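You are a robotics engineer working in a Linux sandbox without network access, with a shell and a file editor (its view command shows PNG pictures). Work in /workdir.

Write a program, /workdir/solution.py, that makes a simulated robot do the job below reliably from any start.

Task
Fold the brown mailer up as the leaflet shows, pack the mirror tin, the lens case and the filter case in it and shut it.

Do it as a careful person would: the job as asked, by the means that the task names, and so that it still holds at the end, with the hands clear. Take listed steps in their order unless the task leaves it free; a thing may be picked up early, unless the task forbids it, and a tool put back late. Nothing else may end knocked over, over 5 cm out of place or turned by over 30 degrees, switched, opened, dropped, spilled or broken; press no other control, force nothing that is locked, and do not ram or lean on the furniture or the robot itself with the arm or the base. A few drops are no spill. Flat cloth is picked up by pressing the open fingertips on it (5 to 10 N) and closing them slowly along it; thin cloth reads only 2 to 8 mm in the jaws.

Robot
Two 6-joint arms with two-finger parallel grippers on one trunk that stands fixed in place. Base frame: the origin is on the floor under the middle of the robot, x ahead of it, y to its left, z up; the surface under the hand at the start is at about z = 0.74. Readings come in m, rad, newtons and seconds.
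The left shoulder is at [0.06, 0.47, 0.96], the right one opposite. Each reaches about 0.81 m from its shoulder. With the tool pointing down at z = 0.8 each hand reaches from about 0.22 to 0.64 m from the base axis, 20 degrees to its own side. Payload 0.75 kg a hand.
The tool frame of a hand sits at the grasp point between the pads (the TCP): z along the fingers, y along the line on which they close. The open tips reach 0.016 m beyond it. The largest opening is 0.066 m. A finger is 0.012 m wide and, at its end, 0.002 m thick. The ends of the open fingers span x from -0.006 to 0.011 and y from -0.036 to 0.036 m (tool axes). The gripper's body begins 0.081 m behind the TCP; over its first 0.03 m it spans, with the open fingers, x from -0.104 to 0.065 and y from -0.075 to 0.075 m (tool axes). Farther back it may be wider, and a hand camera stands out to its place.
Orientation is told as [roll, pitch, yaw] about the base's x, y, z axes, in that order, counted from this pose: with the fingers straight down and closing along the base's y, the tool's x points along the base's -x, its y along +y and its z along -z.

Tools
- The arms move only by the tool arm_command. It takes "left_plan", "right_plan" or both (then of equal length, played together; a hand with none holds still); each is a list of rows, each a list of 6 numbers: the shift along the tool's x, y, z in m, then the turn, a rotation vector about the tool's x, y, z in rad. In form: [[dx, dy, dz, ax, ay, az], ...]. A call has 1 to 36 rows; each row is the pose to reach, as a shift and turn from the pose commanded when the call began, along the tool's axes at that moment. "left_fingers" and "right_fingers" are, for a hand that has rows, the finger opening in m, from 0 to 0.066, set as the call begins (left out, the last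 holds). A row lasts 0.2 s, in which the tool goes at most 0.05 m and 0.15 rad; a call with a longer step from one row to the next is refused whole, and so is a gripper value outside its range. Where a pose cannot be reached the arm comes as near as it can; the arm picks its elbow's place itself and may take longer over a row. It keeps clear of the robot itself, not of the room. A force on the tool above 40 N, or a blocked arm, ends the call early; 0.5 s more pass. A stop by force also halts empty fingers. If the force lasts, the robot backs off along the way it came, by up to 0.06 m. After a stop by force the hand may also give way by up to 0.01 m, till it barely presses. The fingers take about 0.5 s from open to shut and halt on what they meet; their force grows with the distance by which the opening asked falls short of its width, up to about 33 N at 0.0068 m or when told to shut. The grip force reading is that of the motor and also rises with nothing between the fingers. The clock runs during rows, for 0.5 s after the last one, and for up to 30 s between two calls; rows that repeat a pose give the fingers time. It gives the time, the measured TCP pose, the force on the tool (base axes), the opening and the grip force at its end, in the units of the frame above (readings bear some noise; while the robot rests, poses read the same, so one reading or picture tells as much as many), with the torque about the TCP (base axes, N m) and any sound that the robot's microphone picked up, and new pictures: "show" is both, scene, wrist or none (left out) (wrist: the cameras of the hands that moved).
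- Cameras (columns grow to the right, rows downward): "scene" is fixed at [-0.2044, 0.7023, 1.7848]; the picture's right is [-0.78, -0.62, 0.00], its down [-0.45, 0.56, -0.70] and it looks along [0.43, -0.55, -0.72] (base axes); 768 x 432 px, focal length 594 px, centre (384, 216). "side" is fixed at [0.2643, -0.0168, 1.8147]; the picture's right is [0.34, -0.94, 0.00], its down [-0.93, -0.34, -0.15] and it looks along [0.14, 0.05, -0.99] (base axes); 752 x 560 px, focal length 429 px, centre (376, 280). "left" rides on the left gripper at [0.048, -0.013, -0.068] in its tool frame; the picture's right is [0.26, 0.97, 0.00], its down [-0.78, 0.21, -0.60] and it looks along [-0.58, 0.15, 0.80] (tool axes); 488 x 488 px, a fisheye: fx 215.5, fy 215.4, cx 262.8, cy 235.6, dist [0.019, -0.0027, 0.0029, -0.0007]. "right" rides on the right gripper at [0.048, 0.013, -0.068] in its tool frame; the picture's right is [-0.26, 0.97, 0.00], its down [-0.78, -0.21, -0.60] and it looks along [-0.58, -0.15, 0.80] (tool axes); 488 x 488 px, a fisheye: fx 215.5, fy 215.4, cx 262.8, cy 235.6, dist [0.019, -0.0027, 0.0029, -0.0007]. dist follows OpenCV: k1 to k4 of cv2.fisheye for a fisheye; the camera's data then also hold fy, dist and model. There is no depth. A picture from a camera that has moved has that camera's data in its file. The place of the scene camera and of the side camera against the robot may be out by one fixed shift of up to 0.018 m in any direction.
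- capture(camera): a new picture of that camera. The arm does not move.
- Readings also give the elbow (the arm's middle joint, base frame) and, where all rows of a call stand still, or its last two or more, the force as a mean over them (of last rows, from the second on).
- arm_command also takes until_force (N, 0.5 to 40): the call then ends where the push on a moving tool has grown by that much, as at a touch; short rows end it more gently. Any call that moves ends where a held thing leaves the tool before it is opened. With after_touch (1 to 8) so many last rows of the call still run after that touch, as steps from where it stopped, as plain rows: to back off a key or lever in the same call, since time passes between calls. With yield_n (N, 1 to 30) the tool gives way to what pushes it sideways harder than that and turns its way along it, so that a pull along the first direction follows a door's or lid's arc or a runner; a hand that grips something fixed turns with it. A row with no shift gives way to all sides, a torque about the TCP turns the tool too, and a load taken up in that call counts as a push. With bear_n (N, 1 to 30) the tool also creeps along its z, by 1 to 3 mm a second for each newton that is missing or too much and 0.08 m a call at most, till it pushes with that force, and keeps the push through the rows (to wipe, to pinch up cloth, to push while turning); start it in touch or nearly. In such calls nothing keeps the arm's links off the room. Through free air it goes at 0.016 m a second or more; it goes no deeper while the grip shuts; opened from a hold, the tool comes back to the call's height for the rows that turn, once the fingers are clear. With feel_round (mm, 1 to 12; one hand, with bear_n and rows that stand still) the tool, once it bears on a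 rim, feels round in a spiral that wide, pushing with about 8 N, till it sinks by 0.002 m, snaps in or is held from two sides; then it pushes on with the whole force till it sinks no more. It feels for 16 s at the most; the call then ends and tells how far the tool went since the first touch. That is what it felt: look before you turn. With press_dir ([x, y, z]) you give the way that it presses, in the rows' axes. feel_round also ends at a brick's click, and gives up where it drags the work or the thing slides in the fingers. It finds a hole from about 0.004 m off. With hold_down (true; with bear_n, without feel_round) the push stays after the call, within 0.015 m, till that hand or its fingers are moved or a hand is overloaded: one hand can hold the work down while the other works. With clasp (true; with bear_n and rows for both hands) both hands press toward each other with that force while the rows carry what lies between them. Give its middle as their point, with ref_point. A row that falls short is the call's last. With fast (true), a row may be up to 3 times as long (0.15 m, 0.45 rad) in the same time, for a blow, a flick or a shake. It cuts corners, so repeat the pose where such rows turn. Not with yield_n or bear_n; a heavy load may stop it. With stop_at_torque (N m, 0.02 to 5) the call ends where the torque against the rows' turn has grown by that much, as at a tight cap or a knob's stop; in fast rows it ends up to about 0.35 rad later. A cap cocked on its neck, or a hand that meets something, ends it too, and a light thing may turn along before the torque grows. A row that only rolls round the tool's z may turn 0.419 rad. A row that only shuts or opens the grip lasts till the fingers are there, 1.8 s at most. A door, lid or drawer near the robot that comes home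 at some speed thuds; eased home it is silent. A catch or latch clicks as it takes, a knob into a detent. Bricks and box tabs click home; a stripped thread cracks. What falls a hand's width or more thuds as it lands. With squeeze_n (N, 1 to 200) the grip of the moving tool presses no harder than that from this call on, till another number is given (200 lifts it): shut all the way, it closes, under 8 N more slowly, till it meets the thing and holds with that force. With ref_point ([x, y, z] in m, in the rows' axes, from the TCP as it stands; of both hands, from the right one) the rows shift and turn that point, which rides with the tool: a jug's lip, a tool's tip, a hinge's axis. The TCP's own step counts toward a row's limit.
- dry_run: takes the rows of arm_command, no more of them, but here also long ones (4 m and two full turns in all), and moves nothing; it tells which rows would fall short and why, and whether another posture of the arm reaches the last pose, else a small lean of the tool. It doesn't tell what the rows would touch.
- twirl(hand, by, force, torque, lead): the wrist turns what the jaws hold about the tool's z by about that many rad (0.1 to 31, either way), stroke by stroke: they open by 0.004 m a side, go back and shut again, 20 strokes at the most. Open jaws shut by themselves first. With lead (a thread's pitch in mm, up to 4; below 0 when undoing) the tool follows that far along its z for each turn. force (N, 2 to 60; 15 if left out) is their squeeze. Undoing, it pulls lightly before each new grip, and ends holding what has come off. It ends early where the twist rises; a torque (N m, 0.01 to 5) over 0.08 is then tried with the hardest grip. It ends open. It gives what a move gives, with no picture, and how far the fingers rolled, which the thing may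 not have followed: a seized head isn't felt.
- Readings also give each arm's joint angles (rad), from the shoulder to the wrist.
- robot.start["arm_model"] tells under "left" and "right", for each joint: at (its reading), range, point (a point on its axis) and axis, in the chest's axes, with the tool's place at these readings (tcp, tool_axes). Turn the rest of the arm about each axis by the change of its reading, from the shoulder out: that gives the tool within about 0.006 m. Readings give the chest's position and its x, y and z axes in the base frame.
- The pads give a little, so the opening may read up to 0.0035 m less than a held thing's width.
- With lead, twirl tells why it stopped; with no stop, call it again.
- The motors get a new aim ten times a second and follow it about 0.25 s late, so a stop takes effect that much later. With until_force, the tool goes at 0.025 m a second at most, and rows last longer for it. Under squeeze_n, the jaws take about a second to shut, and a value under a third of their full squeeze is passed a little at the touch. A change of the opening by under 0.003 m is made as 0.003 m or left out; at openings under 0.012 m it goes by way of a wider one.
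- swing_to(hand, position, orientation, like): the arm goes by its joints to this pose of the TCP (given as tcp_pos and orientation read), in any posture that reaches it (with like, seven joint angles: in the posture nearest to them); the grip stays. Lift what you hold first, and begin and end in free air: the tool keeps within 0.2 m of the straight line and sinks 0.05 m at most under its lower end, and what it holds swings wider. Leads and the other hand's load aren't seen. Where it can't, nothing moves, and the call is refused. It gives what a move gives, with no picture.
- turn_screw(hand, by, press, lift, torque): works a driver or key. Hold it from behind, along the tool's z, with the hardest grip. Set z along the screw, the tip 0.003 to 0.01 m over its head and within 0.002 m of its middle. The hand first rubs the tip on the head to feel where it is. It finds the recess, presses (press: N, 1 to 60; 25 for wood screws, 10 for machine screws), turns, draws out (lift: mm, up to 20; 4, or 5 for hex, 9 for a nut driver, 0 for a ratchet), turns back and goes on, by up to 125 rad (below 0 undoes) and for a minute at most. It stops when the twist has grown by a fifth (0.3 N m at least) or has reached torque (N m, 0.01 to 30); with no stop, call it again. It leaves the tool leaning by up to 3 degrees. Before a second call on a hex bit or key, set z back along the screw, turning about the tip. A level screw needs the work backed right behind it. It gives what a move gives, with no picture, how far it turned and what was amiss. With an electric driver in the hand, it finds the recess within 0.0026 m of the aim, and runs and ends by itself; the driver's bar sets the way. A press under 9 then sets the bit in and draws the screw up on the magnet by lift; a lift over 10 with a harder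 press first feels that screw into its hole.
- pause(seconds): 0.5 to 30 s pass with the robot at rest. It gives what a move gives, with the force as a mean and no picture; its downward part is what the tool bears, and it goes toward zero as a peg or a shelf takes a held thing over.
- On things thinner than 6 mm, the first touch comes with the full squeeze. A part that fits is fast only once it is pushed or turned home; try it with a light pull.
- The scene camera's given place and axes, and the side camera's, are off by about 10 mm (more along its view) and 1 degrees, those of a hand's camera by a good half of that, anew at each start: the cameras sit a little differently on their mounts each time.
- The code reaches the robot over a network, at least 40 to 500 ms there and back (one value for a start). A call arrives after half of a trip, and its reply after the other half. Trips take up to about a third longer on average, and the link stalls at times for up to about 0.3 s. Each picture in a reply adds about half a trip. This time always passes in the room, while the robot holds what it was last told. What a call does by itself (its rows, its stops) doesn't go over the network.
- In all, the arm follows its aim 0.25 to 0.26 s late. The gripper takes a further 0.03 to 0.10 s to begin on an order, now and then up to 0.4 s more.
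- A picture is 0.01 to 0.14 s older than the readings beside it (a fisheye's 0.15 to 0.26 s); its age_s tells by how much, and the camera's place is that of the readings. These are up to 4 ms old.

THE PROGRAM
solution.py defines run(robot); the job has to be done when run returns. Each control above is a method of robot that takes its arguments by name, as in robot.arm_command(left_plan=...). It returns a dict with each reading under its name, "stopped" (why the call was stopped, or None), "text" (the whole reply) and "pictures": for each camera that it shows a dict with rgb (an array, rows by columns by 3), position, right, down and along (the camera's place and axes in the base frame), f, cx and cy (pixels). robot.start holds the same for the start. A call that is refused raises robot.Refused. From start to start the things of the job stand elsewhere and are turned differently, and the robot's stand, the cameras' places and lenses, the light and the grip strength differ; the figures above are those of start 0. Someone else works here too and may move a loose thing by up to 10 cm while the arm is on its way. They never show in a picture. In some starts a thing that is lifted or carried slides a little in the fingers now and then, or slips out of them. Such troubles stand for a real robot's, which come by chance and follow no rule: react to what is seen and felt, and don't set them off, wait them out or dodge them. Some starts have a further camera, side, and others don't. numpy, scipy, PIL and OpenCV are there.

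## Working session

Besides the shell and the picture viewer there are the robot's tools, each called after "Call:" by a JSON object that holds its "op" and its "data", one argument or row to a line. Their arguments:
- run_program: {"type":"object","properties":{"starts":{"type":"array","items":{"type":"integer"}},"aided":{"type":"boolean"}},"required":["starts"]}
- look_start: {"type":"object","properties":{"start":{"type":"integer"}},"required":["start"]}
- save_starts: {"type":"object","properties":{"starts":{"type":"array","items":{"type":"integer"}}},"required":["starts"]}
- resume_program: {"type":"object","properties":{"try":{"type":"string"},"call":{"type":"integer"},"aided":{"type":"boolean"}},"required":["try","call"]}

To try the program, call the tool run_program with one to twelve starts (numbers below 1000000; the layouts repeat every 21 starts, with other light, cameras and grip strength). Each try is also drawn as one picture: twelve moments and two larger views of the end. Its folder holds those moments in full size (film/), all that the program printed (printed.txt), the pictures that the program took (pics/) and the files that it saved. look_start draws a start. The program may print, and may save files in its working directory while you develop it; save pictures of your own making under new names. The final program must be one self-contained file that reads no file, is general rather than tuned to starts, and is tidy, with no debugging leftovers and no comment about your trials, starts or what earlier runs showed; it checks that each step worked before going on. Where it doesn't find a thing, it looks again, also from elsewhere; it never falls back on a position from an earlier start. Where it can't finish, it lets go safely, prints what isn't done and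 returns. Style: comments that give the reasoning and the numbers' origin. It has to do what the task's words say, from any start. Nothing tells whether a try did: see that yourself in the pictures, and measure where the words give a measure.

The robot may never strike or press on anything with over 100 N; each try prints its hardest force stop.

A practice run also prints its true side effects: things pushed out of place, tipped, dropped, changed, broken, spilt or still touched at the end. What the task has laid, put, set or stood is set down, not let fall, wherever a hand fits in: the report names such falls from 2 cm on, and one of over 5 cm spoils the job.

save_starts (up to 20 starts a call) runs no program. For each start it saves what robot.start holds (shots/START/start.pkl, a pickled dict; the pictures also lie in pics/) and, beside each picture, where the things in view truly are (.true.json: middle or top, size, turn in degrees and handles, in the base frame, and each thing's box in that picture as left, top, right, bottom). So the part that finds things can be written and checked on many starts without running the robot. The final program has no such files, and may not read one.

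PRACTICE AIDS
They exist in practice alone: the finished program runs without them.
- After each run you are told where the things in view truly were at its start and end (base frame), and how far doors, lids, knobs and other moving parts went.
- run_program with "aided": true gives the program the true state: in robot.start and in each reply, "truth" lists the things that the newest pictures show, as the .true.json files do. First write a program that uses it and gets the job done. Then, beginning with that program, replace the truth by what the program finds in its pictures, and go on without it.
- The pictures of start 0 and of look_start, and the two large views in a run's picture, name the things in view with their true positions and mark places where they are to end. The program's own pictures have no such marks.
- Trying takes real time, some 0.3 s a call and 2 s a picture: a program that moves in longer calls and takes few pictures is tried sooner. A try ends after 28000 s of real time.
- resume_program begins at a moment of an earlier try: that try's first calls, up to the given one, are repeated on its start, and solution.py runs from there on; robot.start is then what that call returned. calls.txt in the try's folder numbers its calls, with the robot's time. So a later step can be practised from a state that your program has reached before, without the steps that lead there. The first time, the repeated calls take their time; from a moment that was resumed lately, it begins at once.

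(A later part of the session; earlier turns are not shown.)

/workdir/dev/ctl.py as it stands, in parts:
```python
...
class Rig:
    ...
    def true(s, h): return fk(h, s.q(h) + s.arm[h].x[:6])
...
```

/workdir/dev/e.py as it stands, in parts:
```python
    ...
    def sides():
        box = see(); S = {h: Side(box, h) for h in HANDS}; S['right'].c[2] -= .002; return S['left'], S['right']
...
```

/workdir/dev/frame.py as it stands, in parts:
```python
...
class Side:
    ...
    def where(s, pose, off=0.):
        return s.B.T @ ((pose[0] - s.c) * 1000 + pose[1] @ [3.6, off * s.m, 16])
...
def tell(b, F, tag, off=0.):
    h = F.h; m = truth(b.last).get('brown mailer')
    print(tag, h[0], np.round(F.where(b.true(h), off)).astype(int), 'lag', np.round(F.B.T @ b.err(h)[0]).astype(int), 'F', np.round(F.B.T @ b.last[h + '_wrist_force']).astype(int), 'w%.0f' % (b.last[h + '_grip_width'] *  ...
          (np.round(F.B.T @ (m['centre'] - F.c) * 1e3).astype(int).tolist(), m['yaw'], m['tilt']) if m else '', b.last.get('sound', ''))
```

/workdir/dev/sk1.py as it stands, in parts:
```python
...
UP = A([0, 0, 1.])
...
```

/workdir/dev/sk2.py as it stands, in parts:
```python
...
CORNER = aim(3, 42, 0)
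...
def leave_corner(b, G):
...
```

```bash
cd /workdir; cat dev/sk0.py dev/sk1.py dev/sk2.py dev/e.py; cat mk.py
```

```text
FRONT = A([0, 0, -np.pi / 2])
def wrap(a): return (a + np.pi) % (2 * np.pi) - np.pi
def feasible(h, poses, m=.08):
    Q = [ik(h, *P[:2]) for P in poses]
    return all(q is not None and q[4] > .28 and q[2] > .35 and np.all(q > QLO + m) and np.all(q < QHI - m) for q in Q)
def world(h, p, R, push=(0, 0, 0)):
    """tip at p (m, base frame), R as aim() gives it for that side"""
    F = Side([p[0], p[1], FRONT[2]], h); return F([0, 0, (p[2] - .74) * 1000], R, 0, push)
def park(b, hands=HANDS, **k):
    b.mv(**{h: Side([.3, 0, FRONT[2]], h)([300, 0, 190], aim(-10, 80, 60)) for h in hands}, joint=True, step=.045, turn=.14, free=True, **k)
def carry(b, h, item, to, yaw=None):
    """item: x, y, direction across it"""
    for el in (90, 80, 70, 60):
        best = None
        for k in range(-4, 5):
            a = item[2] + k * item[3]; y = A([np.cos(a), np.sin(a), 0]); x = A([-y[1], y[0], 0]); x = x * np.sign(x @ (A([*item[:2], 0]) - SH[h]))
            R = axes(x * cs(el)[0] - [0, 0, cs(el)[1]], y); P = lambda c, z, R=R: (A([c[0], c[1], .74 + z]) - R @ [.0036, 0, .016] + R[:, 2] * .004, R)
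            turn = Rz(np.arctan2(*(A(to[:2]) - SH[h][:2])[::-1]) - np.arctan2(*(A(item[:2]) - SH[h][:2])[::-1]))
            S = [P(item, .09), P(item, .008), P(to, .09, turn @ R), P(to, .009, turn @ R)]
            if feasible(h, S):
                cost = abs(ik(h, *S[0])[5])
                if best is None or cost < best[0]: best = cost, S
        if best: break
    S = best[1]
    b.mv(**{h: S[0], h + '_fingers': .066}, joint=True, step=.045, turn=.14, free=True); b.mv(**{h: S[1]})
    b.mv(**{h: S[1], h + '_fingers': 0.}, hold=4); print('grip', b.last[h + '_grip_width'])
    b.mv(**{h: [S[0], S[2], S[3]]}, step=.03); b.mv(**{h: S[3], h + '_fingers': .066}, hold=2); b.mv(**{h: S[2]}, step=.04)
def stroke(b, c0, c1, turn, r=.09):
    """drag the card's point c0 to c1 and turn it about that point"""
    U = np.linspace(0, 1, 7); W = {}; up = {}
    for h in HANDS:
        pts = [np.r_[c0 + (c1 - c0) * u + r * A(cs(-90 * SG[h] + np.degrees(turn) * (u - .5))), .743] for u in U]
        for el, az in [(e, a) for e in (75, 65, 55, 45) for a in (0, 15, -15, -60)]:
            R = aim(az, el, 0); lift = A([0, 0, .0049 * cs(el)[0]])
            W[h] = [world(h, p + lift, R, (0, 0, -7)) for p in pts]; up[h] = [world(h, p + [0, 0, z], R) for p in (pts[0], pts[-1]) for z in (.06, .012)]
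            if feasible(h, W[h] + up[h]): break
        else: raise ValueError('no pose')
    b.mv(**{h: up[h][0] for h in HANDS}, left_fingers=0., right_fingers=0., joint=True, step=.045, turn=.14, free=True)
    b.mv(**{h: [up[h][1], W[h][0][:2], W[h][0], W[h][0]] + W[h][1:] + [W[h][-1], W[h][-1][:2], up[h][2]] for h in HANDS}, step=.015)
def pivot(box): return box[:2] + .035 * A([-np.sin(box[2]), np.cos(box[2])])
def slide(b, x0, see):
    goal = A([x0, 0, FRONT[2]])
    for i in range(8):
        box = see(); d = pivot(goal) - pivot(box); turn = wrap(goal[2] - box[2]); print('box', np.round(box[:2] * 1e3), np.round(np.degrees(box[2])))
        if np.linalg.norm(d) < .008 and abs(turn) < .04: return
        if np.linalg.norm(d) > .03: turn = 0
        stroke(b, pivot(box), pivot(goal), turn / np.ceil(abs(turn) / 1.2 + 1e-6))
def see_true(b):
    b.call('capture', camera='side'); b.call('pause', seconds=.5); return true_box(b)
TRAVEL = dict(joint=True, step=.045, turn=.14, free=True)
UP = A([0, 0, 1.])
def wall_pt(sg, x, th, r, d=4.):
    c, s = cs(th); return [x, sg * (51.5 + r * c + d * s), 1.5 + r * s - d * c]
def nick(F, hinge, out, r, top, E, f=8., off=-33, z=0):
    """pad against the free edge of a flat flap, then along its arc"""
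    o = A([*out, 0.]); H = A([*hinge, z])
    W = [F(H + o * (r + 8), E, off, -2.5 * UP)] * 2 + [F(H + o * r, E, off, -2.5 * UP - 3 * o)] + [F(H + o * r, E, off, -2.5 * UP - f * o)] * 2 + [F(H + o * r, E, off, -f * o)]
    for t in np.linspace(0, top, int(top / 5) + 1)[1:]:
        c, s = cs(t); W.append(F(H + o * (r * c + 1.5 * s) + UP * r * s, E, off, -f * (o * c + UP * s)))
    return W
def press(b, G, at, H, f=18., off=0.):
    b.mv(**{G.h: [G([*at, 16], H, off), G([*at, 5], H, off), G([*at, 5], H, off, -f * UP)]}, step=.015)
def shot(b, *cams):
    for c in cams: b.call('capture', camera=c)
def at(b): print('AT', N0 + len(b.log))
LIFT = A([(0, 94, 29, 0), (7, 92, 28, 6), (14, 86, 24, 11), (22, 78, 18, 18), (35, 72, 10, 28), (70, 72, 6, 56), (90, 72, 0, 75), (110, 72, -8, 85), (130, 72, -14, 92), (145, 72, -20, 95), (155, 72, -24, 95)])
def lift_pose(F, t, f=2.):
    x, el, k = (np.interp(t, LIFT[:, 0], LIFT[:, i]) for i in (1, 2, 3)); c, s = cs(t)
    return F(wall_pt(1, x, t, 115, 0), Rx(np.radians(k)) @ aim(0, el, 90), -33, [0, -f * s, f * c])
def shift(b, box, goal):
    H = aim(0, 55, 0); S = lambda u, z, f=0: {h: Side(box + (goal - box) * u, h)([125, 0, z], H, 0, -f * UP) for h in HANDS}
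    b.mv(**S(0, 70), left_fingers=0., right_fingers=0., **TRAVEL)
    W = [S(0, 16), S(0, 5), S(0, 5, 7), S(0, 5, 7), S(.5, 5, 7), S(1, 5, 7), S(1, 5, 7), S(1, 5), S(1, 70)]
    b.mv(**{h: [w[h] for w in W] for h in HANDS}, step=.012)
def lever(b, F, hinge, out, r, R, top, f=20., squeeze=15):
    """R: upright hand; one tip stands inside the crease, the other takes the flap's edge"""
    h = F.h; o = A([*out, 0.]); k = np.sign(o @ R[:, 1]); H = A([*hinge, 0.]); a = min(8., (66 - r) / 2); E = lambda t: rv(np.cross(UP, o) * np.radians(t)) @ R
    P = lambda z, t, f=0: F(H - o * a + UP * z, E(t), -33 * k, -f * UP)
    b.mv(**{h: P(100, 2), h + '_fingers': .066}, **TRAVEL); b.mv(**{h: P(25, 2)}, step=.03); b.mv(**{h: P(9, 2)}, hold=1); tell(b, F, 'over', -33 * k)
    b.mv(**{h: [P(3, 2.2), P(3, 2.2, f)]}, hold=1, step=.005); tell(b, F, 'land', -33 * k)
    b.mv(**{h: P(3, 2.2, f), h + '_fingers': r / 1000 - .004}, hold=5, squeeze_n=squeeze); w = b.last[h + '_grip_width'] * 500; tell(b, F, 'shut%.0f' % b.last[h + '_finger_force'], -w * k)
    b.mv(**{h: F(H - o * (a - 33 + w) + 3 * UP, E(-top), -w * k, -f * UP)}, turn=.06, hold=3); tell(b, F, 'lever%.0f' % b.last[h + '_finger_force'], -w * k)
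    b.mv(**{h: F(H - o * (a - 33 + w) + 3 * UP, E(-top / 3), -w * k, -f / 2 * UP)}, turn=.1)
    b.mv(**{h: [P(3, -top / 3), P(3, -top / 3), P(60, -top / 3)], h + '_fingers': .066}, squeeze_n=200); tell(b, F, 'up', -33 * k)
def front_pose(F, t, f=3., out=0.):
    c, s = cs(t); E = Rx(np.radians(np.interp(t, (30, 80, 100, 170), (15, 12, 12, 25)))) @ aim(0, 78, 0); under = np.interp(t, (12, 45), (10, 8))
    p = A([-30, -51.5 - (57.7 * c + 1.5 * s) - out + under * .22, 57.7 * s - under]) if t <= 85 else A(wall_pt(-1, -30, t, 48, 1.5)) + [0, 0, 1.3]
    return F(p, E, 33 if t < 100 else 12, f * np.interp(t, (12, 40), (0, 1)) * A([0, s, c]) + f * np.interp(t, (45, 80), (1.7, 0)) * A([0, c, -s]))
def ear_pose(F, sg, wall, a, w, rho=33., f=0.):
    """the inner finger of a hand from the side on the ear's outer face; a=None: both fingers about wall and ear"""
    M = Rx(np.radians(sg * (wall - 90))); z, R = (36, aim(0, 26, 0)) if sg > 0 else (22, aim(3, 48, 0)); o = A([0, sg * 51.5, 1.5])
    if a is None: return F(o + M @ [63, -sg * 1.5, z], M @ R)
    c, s = cs(a); gap = np.interp(a, (-30, 25, 60, 130, 170), (14, 5, 2, 1.5, 1.5)) + (sg < 0) * np.interp(a, (0, 40, 90, 150), (1, 4, 1, 0))
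    return F(o + M @ [90 + rho * c + gap * s, sg * (-rho * s + gap * c), z], M @ R, sg * w / 2, f * A([-s, -sg * c, 0]))
def ear(b, F, sg, wall, a0=0):
    h = F.h; w = 54; P = lambda a, f=0, **k: ear_pose(F, sg, wall, a, w, f=f, **k); S = P(a0 - 12)
    out = lambda P, d, z=0: (P[0] - P[1][:, 2] * d + UP * z, P[1])
    b.mv(**{h: out(S, .06, .03), h + '_fingers': w / 1000}, **TRAVEL); b.mv(**{h: S})
    for T in ((10, 30, 50, 70, 90), (110, 130, 150)): b.mv(**{h: [P(a, 1.5) for a in T]}, step=.01); tell(b, F, 'ear', sg * w / 2)
    C = P(None); b.mv(**{h: C, h + '_fingers': .002}, step=.007, hold=8, squeeze_n=15); tell(b, F, 'pinch')
    b.mv(**{h: [C, C, P(130), P(110), P(90), out(P(80), .06)], h + '_fingers': w / 1000}, step=.012, squeeze_n=200); tell(b, F, 'free')
def side_pose(F, t, top, inner, r, el, w, f=0., down=0.):
    """the inner finger's tip on the inner wall, r from its crease"""
    d = lambda a: A(cs(a)); a = t + top + inner
    p = A([93.4, 1.5]) + 57.9 * d(t) + 7.1 * d(t + top) + r * d(a) + np.interp(a, (13, 75, 130, 170), (7, 3.7, 3.7, 1.5)) * d(a - 90)
    n = d(a + 90)
    return F([p[0], -12, p[1]], Rx(np.radians(np.interp(t + top, (0, 60, 80, 95), (0, 12, 12, 25)))) @ aim(0, el, 90), w / 2, f * A([n[0], 0, n[1]]) - down * UP)
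HOLD = aim(0, 60, 0)
def hold_front(b, G, wall=88, f=12, x=50):
    g = G.h; P = lambda z, f=0, y=-51.5: G([x + (z - 42) * .3, y, z], HOLD, 0, -f * UP); y = wall_pt(-1, 0, wall, 42, 0)[1]
    b.mv(**{g: [G([170, -80, 110], HOLD), P(76, 0, -80)], g + '_fingers': .03}, **TRAVEL); b.mv(**{g: [P(70, 0, y), P(42, 0, y)]}); b.mv(**{g: P(42), g + '_fingers': 0.}, hold=4, squeeze_n=200); b.mv(**{g: P(42, f)}, hold=1); tell(b, G, 'hold')
def leave_front(b, G, x=50):
    g = G.h; P = lambda z, y=0: G([x + (z - 42) * .3, -51.5 + y, z], HOLD)
    b.mv(**{g: P(42)}, hold=1); b.mv(**{g: P(42), g + '_fingers': .03}, hold=2); b.mv(**{g: [P(72), P(75, -30), G([170, -75, 110], HOLD)]}, step=.03)
def heard(b): return any('click' in l[2].get('text', '') for l in b.log[-2:])
def side_up(b, F, G):
    h = F.h; P = lambda *a, **k: side_pose(F, *a, **k); S = F([221, -15, 3.5], aim(0, 50, 90))
    b.mv(**{h: (S[0] + .07 * UP, S[1]), h + '_fingers': 0.}, **TRAVEL); b.mv(**{h: S}, step=.02)
    b.mv(**{h: [F([209, -15, 3.5], aim(0, 50, 90)), F([204, -15, 14], aim(0, 50, 90), 0, [-2, 0, 1]), P(0, 7, 38, 45, 50, 0, 2)]}, step=.006)
    b.mv(**{h: [P(t, 7, i, 45, el, 0, 2) for t, i, el in ((8, 36, 50), (16, 32, 50), (26, 28, 50), (36, 26, 50), (47, 25, 55), (58, 25, 62), (70, 25, 72), (82, 25, 76), (92, 25, 78))]}, step=.012); tell(b, F, 'lift')
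    b.mv(**{h: [P(t, 3, 15, 45, el, 0) for t, el in ((75, 68), (55, 52), (30, 42))]}, step=.025); b.mv(**{h: P(30, 3, 15, 17, 40, 40), h + '_fingers': .040})
    b.mv(**{h: [P(t, 5, 20, 17, el, 40, 1.5) for t, el in ((45, 43), (60, 53), (75, 68), (91, 80))]}, step=.008); tell(b, F, 'stand', 20)
    b.mv(**{h: [P(91, top, inner, 18, el, 40, 2, 2) for top, inner, el in ((35, 28, 85), (60, 34, 88), (85, 42, 90))]}, step=.005); tell(b, F, 'top', 20); at(b)
    R = Rx(np.radians(23)) @ aim(0, 90, 90)
    for z, w in ((36, 36), (24, 34), (13, 32)): b.mv(**{h: F([83 + (36 - z) / 23, -8, z], R), h + '_fingers': w / 1000}, step=.005)
    tell(b, F, 'wipe'); b.mv(**{h: F([90, -8, 12], R), h + '_fingers': 0.}, step=.002, hold=5, squeeze_n=14); tell(b, F, 'low'); at(b)
    leave_front(b, G)
    def roll(a, f=6):
        M = Ry(-np.radians(a)); return F(A([93., -8, 53]) + M @ A([-3, 0, -4]), M @ R, 0, -f * UP)
    b.mv(**{h: F([87, -8, 13], R), h + '_fingers': .02}, hold=2, squeeze_n=200); b.mv(**{h: F([88, -8, 49], R)}, step=.008, hold=1)
    b.mv(**{h: roll(0, 0), h + '_fingers': 0.}, hold=8, squeeze_n=17); tell(b, F, 'high')
    for a in (8, 14, 20, 26, 32):
        b.mv(**{h: roll(a)}, turn=.04, hold=1); tell(b, F, 'roll%d' % a)
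        if heard(b): print('click'); break
    b.mv(**{h: roll(a, 0), h + '_fingers': .034}, hold=3, squeeze_n=200); b.mv(**{h: [roll(10, 0), F([90, -25, 95], R), F([170, -25, 110], R)]}); tell(b, F, 'off')
def lid_pt(x, phi, s, d=0.):
    """s along the lid from its hinge, d off its inner face"""
    c, n = cs(phi); return A([x, 51.5 - s * n - d * c, 59.2 + s * c - d * n])
def flap_pt(x, phi, tau, r, d=0.):
    c, n = cs(phi + tau); return lid_pt(x, phi, 99.9) + A([0, -r * n - d * c, r * c - d * n])
CORNER = aim(3, 42, 0)
def hold_corner(b, G, f=20):
    g = G.h; P = lambda z, f=0, x=0: G([92 + x, -12, z], CORNER, 0, -f * UP)
    b.mv(**{g: P(100, 0, 50), g + '_fingers': 0.}, **TRAVEL); b.mv(**{g: [P(73), P(65), P(65, f)]}, step=.012, hold=1); tell(b, G, 'hold')
def leave_corner(b, G):
    b.mv(**{G.h: [G([92, -12, 65], CORNER), G([96, -12, 80], CORNER), G([170, -36, 110], CORNER)]})
def tuck_pose(F, phi, tau, x=62): return F(flap_pt(x, phi, tau, 35), Rx(np.radians(phi + tau)) @ aim(0, 12, 180))
def tuck(b, F, phi=0, top=106):
    h = F.h; P = lambda *a: tuck_pose(F, phi, *a)
    b.mv(**{h: P(0, 160), h + '_fingers': .04}, **TRAVEL); b.mv(**{h: P(0)}); b.mv(**{h: P(0), h + '_fingers': 0.}, hold=4, squeeze_n=200); tell(b, F, 'grip')
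    for T in (range(10, 61, 10), np.linspace(70, top, 4)): b.mv(**{h: [P(t) for t in T]}); tell(b, F, 'fold')
    b.mv(**{h: [P(t) for t in (90, 75, 62, 52)]}); b.mv(**{h: P(52), h + '_fingers': .024}, hold=2); b.mv(**{h: P(52, 150)}); tell(b, F, 'tuck')
def wing_pose(F, phi, a, w, rho=33., f=0.):
    c, s = cs(a); gap = np.interp(a, (-30, 25, 60, 130, 170), (14, 5, 2, 1.5, 1.5))
    return F(lid_pt(82.2 + rho * c + gap * s, phi, 48, rho * s - gap * c), Rx(np.radians(phi)) @ aim(0, 15, 0), w / 2, f * A([-s, -c, 0]))
def wing(b, F, phi=0, top=155):
    h = F.h; w = 54; P = lambda a, f=0: wing_pose(F, phi, a, w, f=f); S = P(-20)
    out = lambda P, d, z=0: (P[0] - P[1][:, 2] * d + UP * z, P[1])
    b.mv(**{h: out(S, .05), h + '_fingers': w / 1000}, **TRAVEL); b.mv(**{h: S})
    for T in ((10, 30, 50), (70, 90, 110), (130, top)): b.mv(**{h: [P(a, 2) for a in T]}, step=.01); tell(b, F, 'wing', w / 2)
    C = F(lid_pt(55, phi, 48, 1.5), Rx(np.radians(phi)) @ aim(0, 15, 0)); b.mv(**{h: C, h + '_fingers': .002}, step=.007, hold=12, squeeze_n=15); tell(b, F, 'pinch')
    b.mv(**{h: [C, C, P(130), P(110), P(90), out(P(80), .06)], h + '_fingers': w / 1000}, step=.012, squeeze_n=200); tell(b, F, 'free')
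LEAN = aim(0, 66, 0)
def shut_pose(F, phi, tau, w, f=0., drag=0., r=32., gap=3.):
    """the front finger's tip on the flap"""
    c, n = cs(phi + tau); tilt = np.interp(phi + tau, (130, 182), (0, 22))
    return F(flap_pt(-20, phi, tau, r, -gap), Rx(np.radians(tilt)) @ LEAN, w / 2, f * A([0, -c, -n]) + drag * A([0, -n, c]))
def lid_pose(F, phi, w, f=0., s=62.):
    """the rear finger's tip on the lid"""
    return F(lid_pt(-20, phi, s, -3), Rx(np.radians(np.interp(phi, (66, 80), (22, 0)))) @ LEAN, -w / 2, -f * UP)
def run(robot):
    b = Rig(robot, STATE); see = lambda: see_true(b)
    def sides():
        box = see(); S = {h: Side(box, h) for h in HANDS}; S['right'].c[2] -= .002; return S['left'], S['right']
    try:
        F, G = sides(); h = F.h; w = 46
        P = lambda *a, **k: shut_pose(F, *a, **k)
        b.mv(**{h: [F([170, 10, 215], LEAN), P(0, 10, w, gap=12)], h + '_fingers': w / 1000}, **TRAVEL)
        for W in ([(0, 49, 0, 0), (0, 68, 1.5, 0), (3, 84, 3, 0)], [(14, 88, 3, .5), (25, 90, 3, .5)], [(35, 92, 3, .8), (45, 95, 3.5, .8)], [(48, 106, 4.5, 1), (50, 118, 5, 2)], [(55, 118, 5, 2), (60, 118, 5, 2)], [(67, 116, 4.5, 2)]):
            b.mv(**{h: [P(p, t, w, f, d) for p, t, f, d in W]}, step=.008); tell(b, F, 'shut%d' % W[-1][0], w / 2)
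        at(b)
        b.mv(**{h: lid_pose(F, 69, 60, 3), h + '_fingers': .06}, hold=2); tell(b, F, 'open', -30)
        b.mv(**{h: [lid_pose(F, p, 60, f) for p, f in ((75, 4), (82, 4), (88, 5), (90, 8))]}, step=.006); tell(b, F, 'down', -30); at(b)
        b.mv(**{h: lid_pose(F, 90, 60, 8)}, hold=10); b.mv(**{h: [lid_pose(F, 90, 60), F([25, -40, 130], LEAN)]}); tell(b, F, 'up', -30)
        leave_corner(b, G); park(b); b.call('pause', seconds=5); shot(b, 'side', 'scene'); b.call('pause', seconds=.5); tell(b, F, 'end')
        print([l for r in b.log for l in r[2].get('text', '').split('\n') if 'heard' in l])
    finally: b.save()
import sys,pickle
# mk.py exp[,exp] [run call]   (call = number in calls.txt)
src=''.join(open(f'dev/{f}.py').read() for f in ('base','cam','flat','cal','ctl','model','frame'))
st=None; n=0
if len(sys.argv)>2:
    L=pickle.load(open(f'runs/{sys.argv[2]}/log.pkl','rb')); n=int(sys.argv[3])
    off=len(open(f'runs/{sys.argv[2]}/calls.txt').readlines())-len(L); assert n>off
    st=L[n-off-1][5]
src+='STATE = pickle.loads(%r)\nN0 = %d\n'%(pickle.dumps(st),n)
open('solution.py','w').write(src+''.join(open(f'dev/{f}.py').read() for f in sys.argv[1].split(',')))
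```

```bash
cd /workdir; cat dev/cam.py dev/flat.py dev/cal.py dev/model.py; cat chk.py; cat mont.py; cat t24.py
```

```text
import json, numpy as np, cv2
from PIL import Image
def load(png):
    c = json.load(open(png[:-4] + '.json')); c['rgb'] = np.array(Image.open(png).convert('RGB'))
    for k in ('position', 'right', 'down', 'along'): c[k] = np.array(c[k], float)
    return c
def campose(c):
    R = np.column_stack([c['right'], c['down'], c['along']]); u, _, v = np.linalg.svd(R)
    return np.array(c['position'], float), u @ v
def proj_c(c, Q):
    if 'dist' in c:
        r = np.hypot(Q[..., 0], Q[..., 1]) + 1e-12; t = np.arctan2(r, Q[..., 2]); k = c['dist']; t2 = t * t
        d = t * (1 + t2 * (k[0] + t2 * (k[1] + t2 * (k[2] + t2 * k[3])))) / r
        return np.stack([c['f'] * d * Q[..., 0] + c['cx'], c['fy'] * d * Q[..., 1] + c['cy']], -1)
    return np.stack([c['f'] * Q[..., 0] / Q[..., 2] + c['cx'], c['f'] * Q[..., 1] / Q[..., 2] + c['cy']], -1)
def proj(c, P, pose=None):
    p, R = pose or campose(c)
    return proj_c(c, (np.asarray(P) - p) @ R)
def rectify(c, centre, yaw, pose=None, res=0.0005, box=(-.24, .24, -.13, .28), z=.743):
    xs = np.arange(box[0], box[1], res); ys = np.arange(box[3], box[2], -res)
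    X, Y = np.meshgrid(xs, ys); co, si = np.cos(yaw), np.sin(yaw)
    P = np.stack([centre[0] + co * X - si * Y, centre[1] + si * X + co * Y, np.full_like(X, z)], -1)
    uv = proj(c, P, pose).astype(np.float32)
    return cv2.remap(c['rgb'], uv[..., 0], uv[..., 1], cv2.INTER_CUBIC)
import numpy as np, cv2
from scipy.ndimage import map_coordinates
HALF = [(0,-100),(5,-101.5),(8.3,-105),(9.5,-109.2),(90,-109.2),(111,-104.5),(136.8,-91.3),(136.8,-57),(135,-54.5),(93.4,-54.5),(93.4,-52.4),(151.3,-52.4),(151.3,-48.4),(158.4,-48.4),(213,-45.2),
 (213,45.2),(158.4,48.4),(151.3,48.4),(151.3,52.4),(93.4,52.4),(93.4,54.5),(135,54.5),(136.8,57),(136.8,91.3),(111,104.5),(90,109.2),(82,110.5),(95,114),(110,126),(123.3,142.5),(130.2,160),(130.6,170),(130,184.3),(82.3,201.8),(82.3,209.1),(77,209.1),(77,240),(74.4,249.7),(67.5,256.6),(58,259.7),(0,259.7)]
def outline():
    H = np.array(HALF) / 1000
    return np.vstack([H, H[-2:0:-1] * [-1, 1]])
def samples(step=.004):
    O = outline(); P = []; T = []; S = []
    for i, (a, b) in enumerate(zip(O, np.roll(O, -1, 0))):
        L = np.linalg.norm(b - a)
        if L < .006: continue
        n = max(1, int((L - .003) / step))
        for u in (np.arange(n) + .5) / n:
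            p = a + (b - a) / L * (.0015 + u * (L - .003))
            if abs(abs(p[1]) - .053) < .003 and abs(p[0]) < .139: continue
            if abs(p[0]) > .21 and abs(p[1]) < .011: continue
            if abs(p[0]) < .1 and abs(p[1] - .11) < .006: continue
            P.append(p); T.append((b - a) / L); S.append(i)
    P = np.array(P); T = np.array(T)
    return np.c_[P, np.zeros(len(P))], np.c_[T[:, 1], -T[:, 0], np.zeros(len(P))], np.array(S)
def sample_img(im, uv):
    return cv2.remap(im, uv[..., 0].astype(np.float32), uv[..., 1].astype(np.float32), cv2.INTER_LINEAR, borderValue=0)
def fit_flat(c, p, R, reach=(30, 20, 12, 6, 3, 3)):
    """camera pose (p,R) in the blank's frame (z=0 at top face)"""
    P, N, S = samples(); im = cv2.GaussianBlur(c['rgb'].astype(np.float32), (0, 0), .7)
    lg = np.log(im + 8); sat = lg[..., 0] - lg[..., 2]; lum = im.mean(2)
    for L in reach:
        uv = proj(c, P, (p, R)); T = np.cross([0, 0, 1], N)
        t = proj(c, P + T * 1e-4, (p, R)) - uv; n = np.c_[t[:, 1], -t[:, 0]]; n /= np.linalg.norm(n, axis=1)[:, None]
        o = proj(c, P + N * 1e-4, (p, R)) - uv; n *= np.sign((o * n).sum(1))[:, None]; ppm = (o * n).sum(1) * 10
        s = np.arange(-L - 3, L + 3.01, .5); g = uv[:, None] + s[None, :, None] * n[:, None]
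        Sa = sample_img(sat, g); Lu = sample_img(lum, g)
        d = Sa[:, :-6] - Sa[:, 6:]; sm = s[3:-3]
        valid = (np.minimum(Lu[:, :-6], Lu[:, 6:]) > 35)
        d = np.where(valid, d, 0) * np.exp(-.5 * (sm / (1.5 * L))**2)
        k = np.clip(d.argmax(1), 1, d.shape[1] - 2); i = np.arange(len(P)); a, b_, e = d[i, k - 1], d[i, k], d[i, k + 1]
        off = sm[k] + .5 * np.clip(.5 * (a - e) / (a - 2 * b_ + e - 1e-9), -1, 1)
        good = (b_ > .08) & (Lu[i, np.minimum(k + 8, len(s) - 1)] > Lu[i, np.maximum(k - 2, 0)] * 1.05)
        # side faces turned to the camera end at the lower edge
        Pz = P.copy(); Pz[:, 2] = np.where(((p - P) * N).sum(1) > 0, -.003, 0) * SIDE
        tgt = uv + off[:, None] * n
        for it in range(4):
            f = lambda x: ((proj(c, Pz, (p + x[:3], rv(x[3:]) @ R)) - tgt) * n).sum(1)
            r = f(np.zeros(6)); J = np.stack([(f(np.eye(6)[j] * 1e-5) - r) / 1e-5 for j in range(6)], 1)
            w = good / (1 + (r / max(.6, L / 4))**2)
            x = -np.linalg.solve(J.T @ (J * w[:, None]) + np.diag([1e4] * 3 + [1e3] * 3) * (L / 3)**2, J.T @ (w * r))
            p = p + x[:3]; R = rv(x[3:]) @ R
    r = ((proj(c, Pz, (p, R)) - tgt) * n).sum(1)
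    return p, R, dict(good=good, r=r, mm=-r / ppm, S=S, uv=proj(c, Pz, (p, R)), tgt=tgt, facing=((p - P) * N).sum(1) > 0, P=P, cov=np.linalg.inv(J.T @ (J * w[:, None]) + np.eye(6)), ppm=ppm)
SIDE = 1.0
from scipy.optimize import least_squares
A = np.array
def prep(c):
    return c
class Cal:
    def __init__(s): s.x = np.zeros(12); s.obs = []
    def add(s, h, q, p, R, p2, R2):
        tp, tR = fk(h, q); s.obs.append((q, tR.T @ (p - tp), tR.T @ R, p2, R2))
        def res(x):
            out = []
            for q, pc, Rc, p2, R2 in s.obs:
                a, M = fk(h, q + x[:6]); pp = a + M @ (pc + x[6:9]); RR = M @ rv(x[9:12]) @ Rc
                out += [(pp + RR @ Rc.T @ -pc - (p2 + R2 @ Rc.T @ -pc)) / .001, logR(RR @ R2.T) / .004]
            return np.r_[np.concatenate(out), x[:6] / A([.015, .015, .015, .04, .04, .04]), x[6:9] / .004, x[9:12] / .01]
        s.x = least_squares(res, s.x).x
class Rig(Bot):
    def __init__(s, robot, state=None):
        Bot.__init__(s, robot); s.cal = {'left': Cal(), 'right': Cal()}
        if state:
            s.cmd = state['cmd']
            for h in s.cal: s.cal[h].x = state['x'][h]
    def call(s, name, **k):
        r = Bot.call(s, name, **k); s.log[-1] += ({h: s.cal[h].x.copy() for h in s.cal},)
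        return r
    def true(s, h): return fk(h, joints(s.last, h) + s.cal[h].x[:6])
    def tocmd(s, h, p, R):
        q = ik(h, A(p, float), R)
        if q is None: raise ValueError('out of reach %s %s' % (h, p))
        if np.any(q < QLO) or np.any(q > QHI): print('LIMIT', h, np.round(q, 2))
        return fk(h, q - s.cal[h].x[:6])
    def mv(s, left=None, right=None, **k):
        W = {h: [s.tocmd(h, *x) for x in (w if isinstance(w, list) else [w])] for h, w in (('left', left), ('right', right)) if w is not None}
        before = dict(s.cmd); r = s.go(**W, **k)
        if r['stopped']:
            for h in W:   # the command lies on the path, where the tool got to
                path = [before[h]] + W[h]; m = s.pose(h)[0]; best = None
                for (a, Ra), (b, Rb) in zip(path, path[1:]):
                    u = np.clip((m - a) @ (b - a) / ((b - a) @ (b - a) + 1e-12), -1 if a is path[0][0] else 0, 1); pt = a + u * (b - a)
                    if best is None or np.linalg.norm(pt - m) < best[0]: best = (np.linalg.norm(pt - m), pt, Ra @ rv(max(u, 0) * logR(Ra.T @ Rb)))
                s.cmd[h] = best[1:]
            s.log[-1] = s.log[-1][:3] + (dict(s.cmd),) + s.log[-1][4:]
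        return r
    def jmv(s, **k):
        W = {}
        for h in ('left', 'right'):
            if h in k:
                w = k.pop(h); Q = [ik(h, *s.cmd[h])] + [ik(h, *s.tocmd(h, *x)) for x in (w if isinstance(w, list) else [w])]
                W[h] = [fk(h, a + (b - a) * u) for a, b in zip(Q, Q[1:]) for u in np.arange(1, 7) / 6]
        return s.go(**W, **dict(dict(step=.045, turn=.14), **k))
    def calibrate(s, c0, yaw):
        park = {'left': (A([.3, .38, 1.0]), R0), 'right': (A([.3, -.38, 1.0]), R0)}
        s.go(**park, step=.045); B = Rz(yaw); c0 = A([c0[0], c0[1], .743])
        for h in ('right', 'left'):
            for az, tilt, roll, d in ((1.0, .2, -1.2, .13), (1.7, .7, -1.2, .13), (1.7, .7, 0, .13), (1.2, .25, 0, .13), (.2, .4, .8, .13)):
                az *= SG[h]; R = Rz(az) @ Ry(-tilt) @ Rz(roll * SG[h]) @ R0
                p = c0 + [.02, 0, 0] - R[:, 2] * d + R[:, 0] * .02; p[1] += -SG[h] * .04 - c0[1]
                r = s.jmv(**{h: (p, R)}, hold=2, show='wrist')
                c = r['pictures'][h]; p, R = campose(c)
                p1, R1, I = fit_flat(c, B.T @ (p - c0), B.T @ R)
                s.cal[h].add(h, joints(r, h), p, R, c0 + B @ p1, B @ R1)
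            s.jmv(**{h: park[h]}); print(h, np.round(np.degrees(s.cal[h].x[:6]), 1), np.round(s.cal[h].x[6:9] * 1e3, 1))
def angles(r):
    return ' '.join('%s=%.0f' % (''.join(w[0] for w in n.split()), t['now']) for n, t in sorted(truth(r).items()) if 'now' in t and abs(t['now']) > .5)
class Frame:
    def __init__(s, c, yaw): s.c = A([c[0], c[1], .74]); s.B = Rz(yaw)
    def tip(s, p, R, side=0, w=0.0):
        """pose of the TCP for a fingertip at p (mm, blank frame, z above table)"""
        R = s.B @ R
        return s.c + s.B @ (A(p) / 1000) - R @ [.0036, side * w / 2, .016], R
    def where(s, b, h, side=0):
        p, R = b.true(h); return s.B.T @ (p + R @ [.0036, side * b.last[h + '_grip_width'] / 2, .016] - s.c) * 1000
def show(b, F, h, side, tag):
    T = truth(b.last); m = T.get('brown mailer')
    print(tag, h[0], np.round(F.where(b, h, side), 1), 'lag', np.round(F.B.T @ b.err(h)[0]), 'F', np.round(F.B.T @ b.last[h + '_wrist_force'], 1), 'w%.1f' % (b.last[h + '_grip_width'] * 1e3), angles(b.last),
          (np.round(F.B.T @ (m['centre'] - F.c) * 1e3).tolist(), m['yaw'], m['tilt']) if m else '', b.last.get('sound', ''))
def cs(deg): return np.cos(np.radians(deg)), np.sin(np.radians(deg))
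def mirror(poly): return [(-x, y) for x, y in poly][::-1]
def sym(half): return half + mirror(half)
EAR = [(90, 54.5), (135, 54.5), (136.8, 57), (136.8, 91.3), (111, 104.5), (90, 109.2)]
# name: parent, a point on the crease, the direction across it, outline
PANELS = {
    'base': (None, None, None, sym([(93.4, -51.5), (93.4, 51.5)])),
    'front': ('base', (0, -51.5), (0, -1), sym([(.01, -100), (5, -101.5), (8.3, -105), (9.5, -109.2), (90, -109.2), (90, -51.5)])),
    'back': ('base', (0, 51.5), (0, 1), sym([(90, 51.5), (90, 109.2)])),
    'lid': ('back', (0, 109.2), (0, 1), sym([(82.2, 109.2), (82.2, 209.1)])),
    'tuck': ('lid', (0, 209.1), (0, 1), sym([(77, 209.1), (77, 240), (74.4, 249.7), (67.5, 256.6), (58, 259.7)]))}
for _n, _s in (('R', 1), ('L', -1)):
    _f = (lambda p: p) if _s > 0 else mirror
    PANELS.update({
        'fear' + _n: ('front', (90 * _s, -80), (_s, 0), _f([(x, -y) for x, y in EAR][::-1])),
        'bear' + _n: ('back', (90 * _s, 80), (_s, 0), _f(EAR)),
        'wing' + _n: ('lid', (82.2 * _s, 160), (_s, 0), _f([(82.2, 110.5), (95, 114), (110, 126), (123.3, 142.5), (130.2, 160), (130.6, 170), (130, 184.3), (82.2, 201.8)])),
        'outer' + _n: ('base', (93.4 * _s, 0), (_s, 0), _f([(93.4, -52.4), (151.3, -52.4), (151.3, 52.4), (93.4, 52.4)])),
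        'top' + _n: ('outer' + _n, (151.3 * _s, 0), (_s, 0), _f([(151.3, -48.4), (158.4, -48.4), (158.4, 48.4), (151.3, 48.4)])),
        'inner' + _n: ('top' + _n, (158.4 * _s, 0), (_s, 0), _f([(158.4, -48.4), (213, -45.2), (213, 45.2), (158.4, 48.4)]))})
def placed(ang):
    """panel -> (R, t): flat point (x, y, 0 = mid-plane; mm) to the box frame (z over the table)"""
    T = {}
    for n, (par, at, out, _) in PANELS.items():
        if par is None: T[n] = (np.eye(3), A([0, 0, 1.5])); continue
        R = rv(A([out[1], -out[0], 0.]) * np.radians(ang.get(n, 0))); a = A([*at, 0.]); Rp, tp = T[par]
        T[n] = (Rp @ R, Rp @ (a - R @ a) + tp)
    return T
def on(ang, n, x, y, z=0):
    R, t = placed(ang)[n]; return R @ A([x, y, z], float) + t
def hexa(c, n=(5, 5, 5)):
    """surface points of a hexahedron given by two rectangles (x0,x1,y0,y1,z)"""
    U = np.stack(np.meshgrid(*[np.linspace(0, 1, k) for k in n], indexing='ij'), -1).reshape(-1, 3); U = U[((U == 0) | (U == 1)).any(1)]
    r = A(c[0]) * (1 - U[:, 2:]) + A(c[1]) * U[:, 2:]
    return np.c_[r[:, 0] + (r[:, 1] - r[:, 0]) * U[:, 0], r[:, 2] + (r[:, 3] - r[:, 2]) * U[:, 1], r[:, 4]]
def hand_parts(h, w):
    g = w * 500; s = 1 if h == 'right' else -1; P = {}
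    f = np.vstack([hexa(((-1.2, 8.5, g, g + 2.2, 16), (-17.2, 18, g + 4.3, g + 21.4, -30)), (4, 3, 12)), hexa(((-17.2, 18, g + 4.3, g + 21.4, -30), (-27, 30, g + 7, g + 33, -60)), (5, 4, 5)), hexa(((-27, 30, g + 7, g + 33, -60), (-22, 22, g + 5, g + 36, -81)), (5, 4, 3))])
    P['f+'] = f; P['f-'] = f * [1, -1, 1]
    P['rail'] = hexa(((-32, 28, -75, 75, -81), (-32, 28, -75, 75, -113)), (7, 15, 4))
    P['body'] = hexa(((-30, 30, -35, 35, -113), (-30, 30, -35, 35, -215)), (5, 5, 9))
    P['d405'] = np.vstack([hexa(((-104, -62, -22, 22, -100), (-98, -56, -22, 22, -138)), (6, 6, 5)), hexa(((-62, -30, -14, 14, -115), (-62, -30, -14, 14, -140)), (4, 3, 3))])
    P['fish'] = hexa(((36, 65, 13 * s - 14, 13 * s + 14, -62), (36, 65, 13 * s - 14, 13 * s + 14, -92)), (5, 5, 5))
    return P
for f in ('base','cam','flat','cal','ctl','model','frame'): exec(open(f'dev/{f}.py').read())
def slab(P, poly):
    H = cv2.convexHull(A(poly, np.float32))[:, 0].astype(float); E = np.roll(H, -1, 0) - H; N = np.c_[E[:, 1], -E[:, 0]]; N /= np.linalg.norm(N, axis=1)[:, None] + 1e-9
    N *= np.sign(((H - H.mean(0)) * N).sum(1))[:, None]
    d = (P[:, :2] @ N.T - (H * N).sum(1)).max(1); e = abs(P[:, 2]) - 1.5
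    return np.where((d > 0) & (e > 0), np.hypot(d, e), np.maximum(d, e))
_hexa = hexa
def hexa(c, n=(5,5,5)): return _hexa(c, tuple(2 * k for k in n))
def cloud(h, pose, w): return {k: pose[0] * 1000 + v @ pose[1].T for k, v in hand_parts(h, w / 1000).items()}
def chk(box, h, pose, w, ang, tag='', other=None, lim=8):
    B = Rz(box[2]); c = A([box[0], box[1], .74]) * 1000; T = placed(ang); out = []; C = cloud(h, pose, w)
    for k, W in C.items():
        P = (W - c) @ B
        if P[:, 2].min() < lim: out.append('%s/table %.0f' % (k, P[:, 2].min()))
        d = np.maximum(180 - W[:, 0], 0) * 0 + np.maximum(W[:, 0] - 180, W[:, 2] - 830)
        if d.min() < lim: out.append('%s/stand %.0f' % (k, d.min()))
        for n, (R, t) in T.items():
            d = slab((P - t) @ R, PANELS[n][3]); i = d.argmin()
            if d[i] < lim and P[i, 2] > 6: out.append('%s/%s %.0f@%.0f' % (k, n, d[i], 16 - ((W[i] - pose[0] * 1000) @ pose[1])[2]))
    if other:
        from scipy.spatial import cKDTree
        O = cloud(OTHER[h], *other); d = cKDTree(np.vstack(list(O.values()))).query(np.vstack(list(C.values())))[0].min(); out.append('hands %.0f' % d)
    q = ik(h, *pose[:2])
    print(tag, 'UNREACH' if q is None else np.round(q, 1), ', '.join(out))
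import sys,os
from PIL import Image, ImageDraw
# usage: mont.py out cols scale files...
out,cols,sc=sys.argv[1],int(sys.argv[2]),float(sys.argv[3]); fs=sys.argv[4:]
ims=[]
for f in fs:
    crop=None
    if '@' in f: f,c=f.split('@'); crop=tuple(map(int,c.split(',')))
    im=Image.open(f).convert('RGB')
    if crop: im=im.crop(crop)
    im=im.resize((int(im.width*sc),int(im.height*sc)),Image.LANCZOS)
    ImageDraw.Draw(im).text((4,4),os.path.basename(f)[:-4],fill='yellow'); ims.append(im)
w=max(i.width for i in ims);h=max(i.height for i in ims)
W=Image.new('RGB',(w*min(cols,len(ims)),h*((len(ims)+cols-1)//cols)))
for k,i in enumerate(ims): W.paste(i,((k%cols)*w,(k//cols)*h))
W.save('v/'+out+'.png')
import sys
for f in ('base','cam','flat','cal','ctl','model','frame'): exec(open(f'dev/{f}.py').read())
run,h=sys.argv[1],sys.argv[2]
L=pickle.load(open(f'runs/{run}/log.pkl','rb'))
for l in L:
    r=l[2]
    if 'left_tcp_pos' not in r or 'brown mailer' not in truth(r): continue
    m=truth(r)['brown mailer']; F=Side([*m['centre'][:2],np.radians(m['yaw'])],h)
    print(np.round(F.where(fk(h,joints(r,h)+l[5][h]['x'][:6]))),np.round(F.B.T@r[h+'_wrist_force']),m['centre'],m['yaw'])
```

```bash
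cd /workdir; cat runs/048_start9/printed.txt; tail -n 25 runs/048_start9/calls.txt; cat runs/047_start9/printed.txt | tail -n 12; ls runs/048_start9 runs/048_start9/film
```

```text
shut3 l [-21  11 166] lag [-1 -3  3] F [-7  5  3] w46 bw=90 fw=90 llw=93 lwt=86 l=8 rbe=90 riw=98 rlw=93 row=90 rwt=82 tf=70 ([0, 0, 1], -87.0, 0) 
shut25 l [-22 -23 143] lag [-2 -2  4] F [-7  4  3] w46 bw=91 fw=90 llw=93 lwt=86 l=27 rbe=90 riw=98 rlw=93 row=90 rwt=82 tf=77 ([0, 0, 1], -87.0, 0) 
shut45 l [-22 -44 112] lag [-2 -2  4] F [-5  2  2] w46 bw=91 fw=90 llw=93 lwt=86 l=46 rbe=90 riw=98 rlw=93 row=90 rwt=82 tf=85 ([0, 0, 1], -87.0, 0) 
shut50 l [-22 -36  97] lag [-1 -1  4] F [-5 -2  3] w46 bw=90 fw=90 llw=93 lwt=86 l=52 rbe=90 riw=98 rlw=93 row=90 rwt=82 tf=112 ([0, 1, 1], -87.0, 0) 
shut60 l [-18 -31  78] lag [2 8 1] F [-1  0  5] w47 bw=91 fw=90 llw=93 lwt=86 l=60 rbe=90 riw=98 rlw=93 row=90 rwt=81 tf=97 ([2, 23, 1], -92.0, 0) 
shut67 l [-17 -36  66] lag [3 6 0] F [-1  0  4] w46 bw=91 fw=90 llw=93 lwt=86 l=70 rbe=90 riw=98 rlw=93 row=90 rwt=81 tf=87 ([2, 23, 1], -92.0, 0) 
AT 292
open l [-19  -6  83] lag [ 1  0 -1] F [ 1  0 -1] w60 bw=91 fw=90 llw=93 lwt=86 l=71 rbe=90 riw=98 rlw=93 row=90 rwt=81 tf=66 ([-1, 10, 2], -92.0, 0) 
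down l [-20 -11  65] lag [0 0 3] F [ 3 -1 16] w59 bw=91 fw=90 llw=93 lwt=86 l=86 rbe=90 riw=98 rlw=93 row=90 rwt=81 tf=40 ([0, 8, 1], -91.0, 0) 
AT 294
up l [ 25 -10 131] lag [0 0 1] F [-5  3 -1] w60 bw=91 fw=91 llw=93 lwt=86 l=50 rbe=90 riw=98 rlw=93 row=90 rwt=81 tf=47 ([18, 3, 1], -94.0, 0) 
end l [294 -79 191] lag [0 0 1] F [-1  4 -2] w60 lfe=90 liw=93 llw=93 low=90 lwt=86 riw=98 rlw=93 row=90 rwt=81 tf=47 ([18, 3, 1], -94.0, 0) 
[]
278 541.3 s arm_command
279 544.3 s arm_command
280 546.5 s arm_command
281 549.1 s arm_command
282 550.3 s arm_command
283 551.9 s arm_command
284 552.0 s capture
285 553.2 s pause
286 558.8 s arm_command
287 561.0 s arm_command
288 562.8 s arm_command
289 564.6 s arm_command
290 565.6 s arm_command
291 566.6 s arm_command
292 567.7 s arm_command
293 568.9 s arm_command
294 570.9 s arm_command
295 573.7 s arm_command
296 575.5 s arm_command
297 577.5 s arm_command
298 581.1 s arm_command
299 586.7 s pause
300 586.8 s capture
301 587.0 s capture
302 588.1 s pause
wing l [108  31 107] lag [3 2 0] F [ 2  6 -3] w54 bw=91 fw=91 lfe=90 liw=93 llw=23 low=90 lwt=86 l=6 riw=97 row=90 rwt=82 ([-2, 1, 4], -85.0, 2) 
wing l [ 75  25 107] lag [3 5 0] F [ 6 -2  2] w54 bw=91 fw=91 lfe=90 liw=93 llw=114 low=90 lwt=86 l=5 riw=97 rwt=82 tf=-1 ([-3, 1, 3], -85.0, 2) 
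wing l [ 55  38 108] lag [2 2 1] F [ 4 -4  2] w55 bw=89 fw=90 lfe=89 liw=93 llw=153 low=90 lwt=86 riw=97 rwt=82 tf=-1 ([-4, 1, 1], -85.0, 0) 
pinch l [ 55  49 108] lag [ 0 -1  0] F [-2  1  0] w5 bw=90 fw=90 lfe=89 liw=93 llw=172 low=90 lwt=86 riw=97 rwt=82 tf=-1 ([-4, 1, 2], -85.0, 0) 
free l [147  47 121] lag [-1  0 -2] F [-2  4 -3] w54 bw=90 fw=90 lfe=89 liw=93 llw=93 low=90 lwt=86 l=1 riw=97 row=90 rwt=82 ([-4, 1, 2], -85.0, 0) 
AT 271
hold r [ 92 -12  63] lag [ 0  0 -2] F [ 4 -2 18] w0 bw=90 fw=90 llw=93 lwt=86 l=1 rbe=90 riw=97 rlw=93 row=90 rwt=82 tf=-1 ([0, 0, 3], -85.0, 0) 
grip l [ 61  53 196] lag [-1  1  2] F [0 2 3] w2 bw=90 fw=90 llw=93 lwt=86 rbe=90 riw=97 rlw=93 row=90 rwt=82 ([0, 0, 1], -85.0, 0) 
fold l [ 60  18 179] lag [-2 -3  2] F [ 2 -1  3] w2 bw=89 fw=90 llw=93 lwt=86 l=5 rbe=90 riw=98 rlw=93 row=90 rwt=82 tf=53 ([1, 3, 2], -86.0, 0) 
fold l [ 60  15 150] lag [-2 -3  1] F [ 4 -6  5] w2 fw=90 liw=93 llw=93 lwt=86 l=4 rbe=90 riw=98 rlw=93 row=90 rwt=82 tf=99 ([1, 3, 2], -87.0, 0) 
tuck l [148  25 181] lag [-2  1  0] F [-1  3 -2] w24 bw=90 fw=90 llw=93 lwt=86 l=2 rbe=90 riw=98 rlw=93 row=90 rwt=82 tf=49 ([1, 3, 1], -87.0, 0) 
AT 283
runs/048_start9:
calls.txt
film
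film.png
log.pkl
pics
printed.txt
solution.py

runs/048_start9/film:
00_454s.png
01_480s.png
02_480s.png
03_506s.png
04_506s.png
05_534s.png
06_534s.png
07_563s.png
08_563s.png
09_587s.png
10_587s.png
11_588s.png
```

```bash
cd /workdir; python3 - <<'E'
s=open('dev/sk2.py').read()
s=s.replace("G([92 + x, -12, z], CORNER, 0, -f * UP)","G([87 + x, -12, z], CORNER, 0, -f * UP)").replace("[G([92, -12, 65], CORNER), G([96, -12, 80], CORNER)","[G([87, -12, 65], CORNER), G([91, -12, 80], CORNER)")
open('dev/sk2.py','w').write(s)
s=open('dev/e.py').read()
s=s.replace("F, G = sides(); h = F.h; w = 46\n","F, G = sides(); h = F.h; w = 46\n        leave_corner(b, G); F, G = sides(); hold_corner(b, G)\n")
s=s.replace("[(48, 106, 4.5, 1), (50, 118, 5, 2)], [(55, 118, 5, 2), (60, 118, 5, 2)], [(67, 116, 4.5, 2)])","[(47, 108, 4.5, 1), (49, 121, 5, 2)], [(55, 121, 5, 2), (60, 121, 5, 2)], [(67, 118, 4.5, 2)])")
s=s.replace("tell(b, F, 'shut%d' % W[-1][0], w / 2)","tell(b, F, 'shut%d' % W[-1][0], w / 2); print('   holder', np.round(G.where(b.true(G.h))))")
open('dev/e.py','w').write(s)
E
python3 mk.py sk0,sk1,sk2,e 047_start9 283
```

```text
(no output)
```

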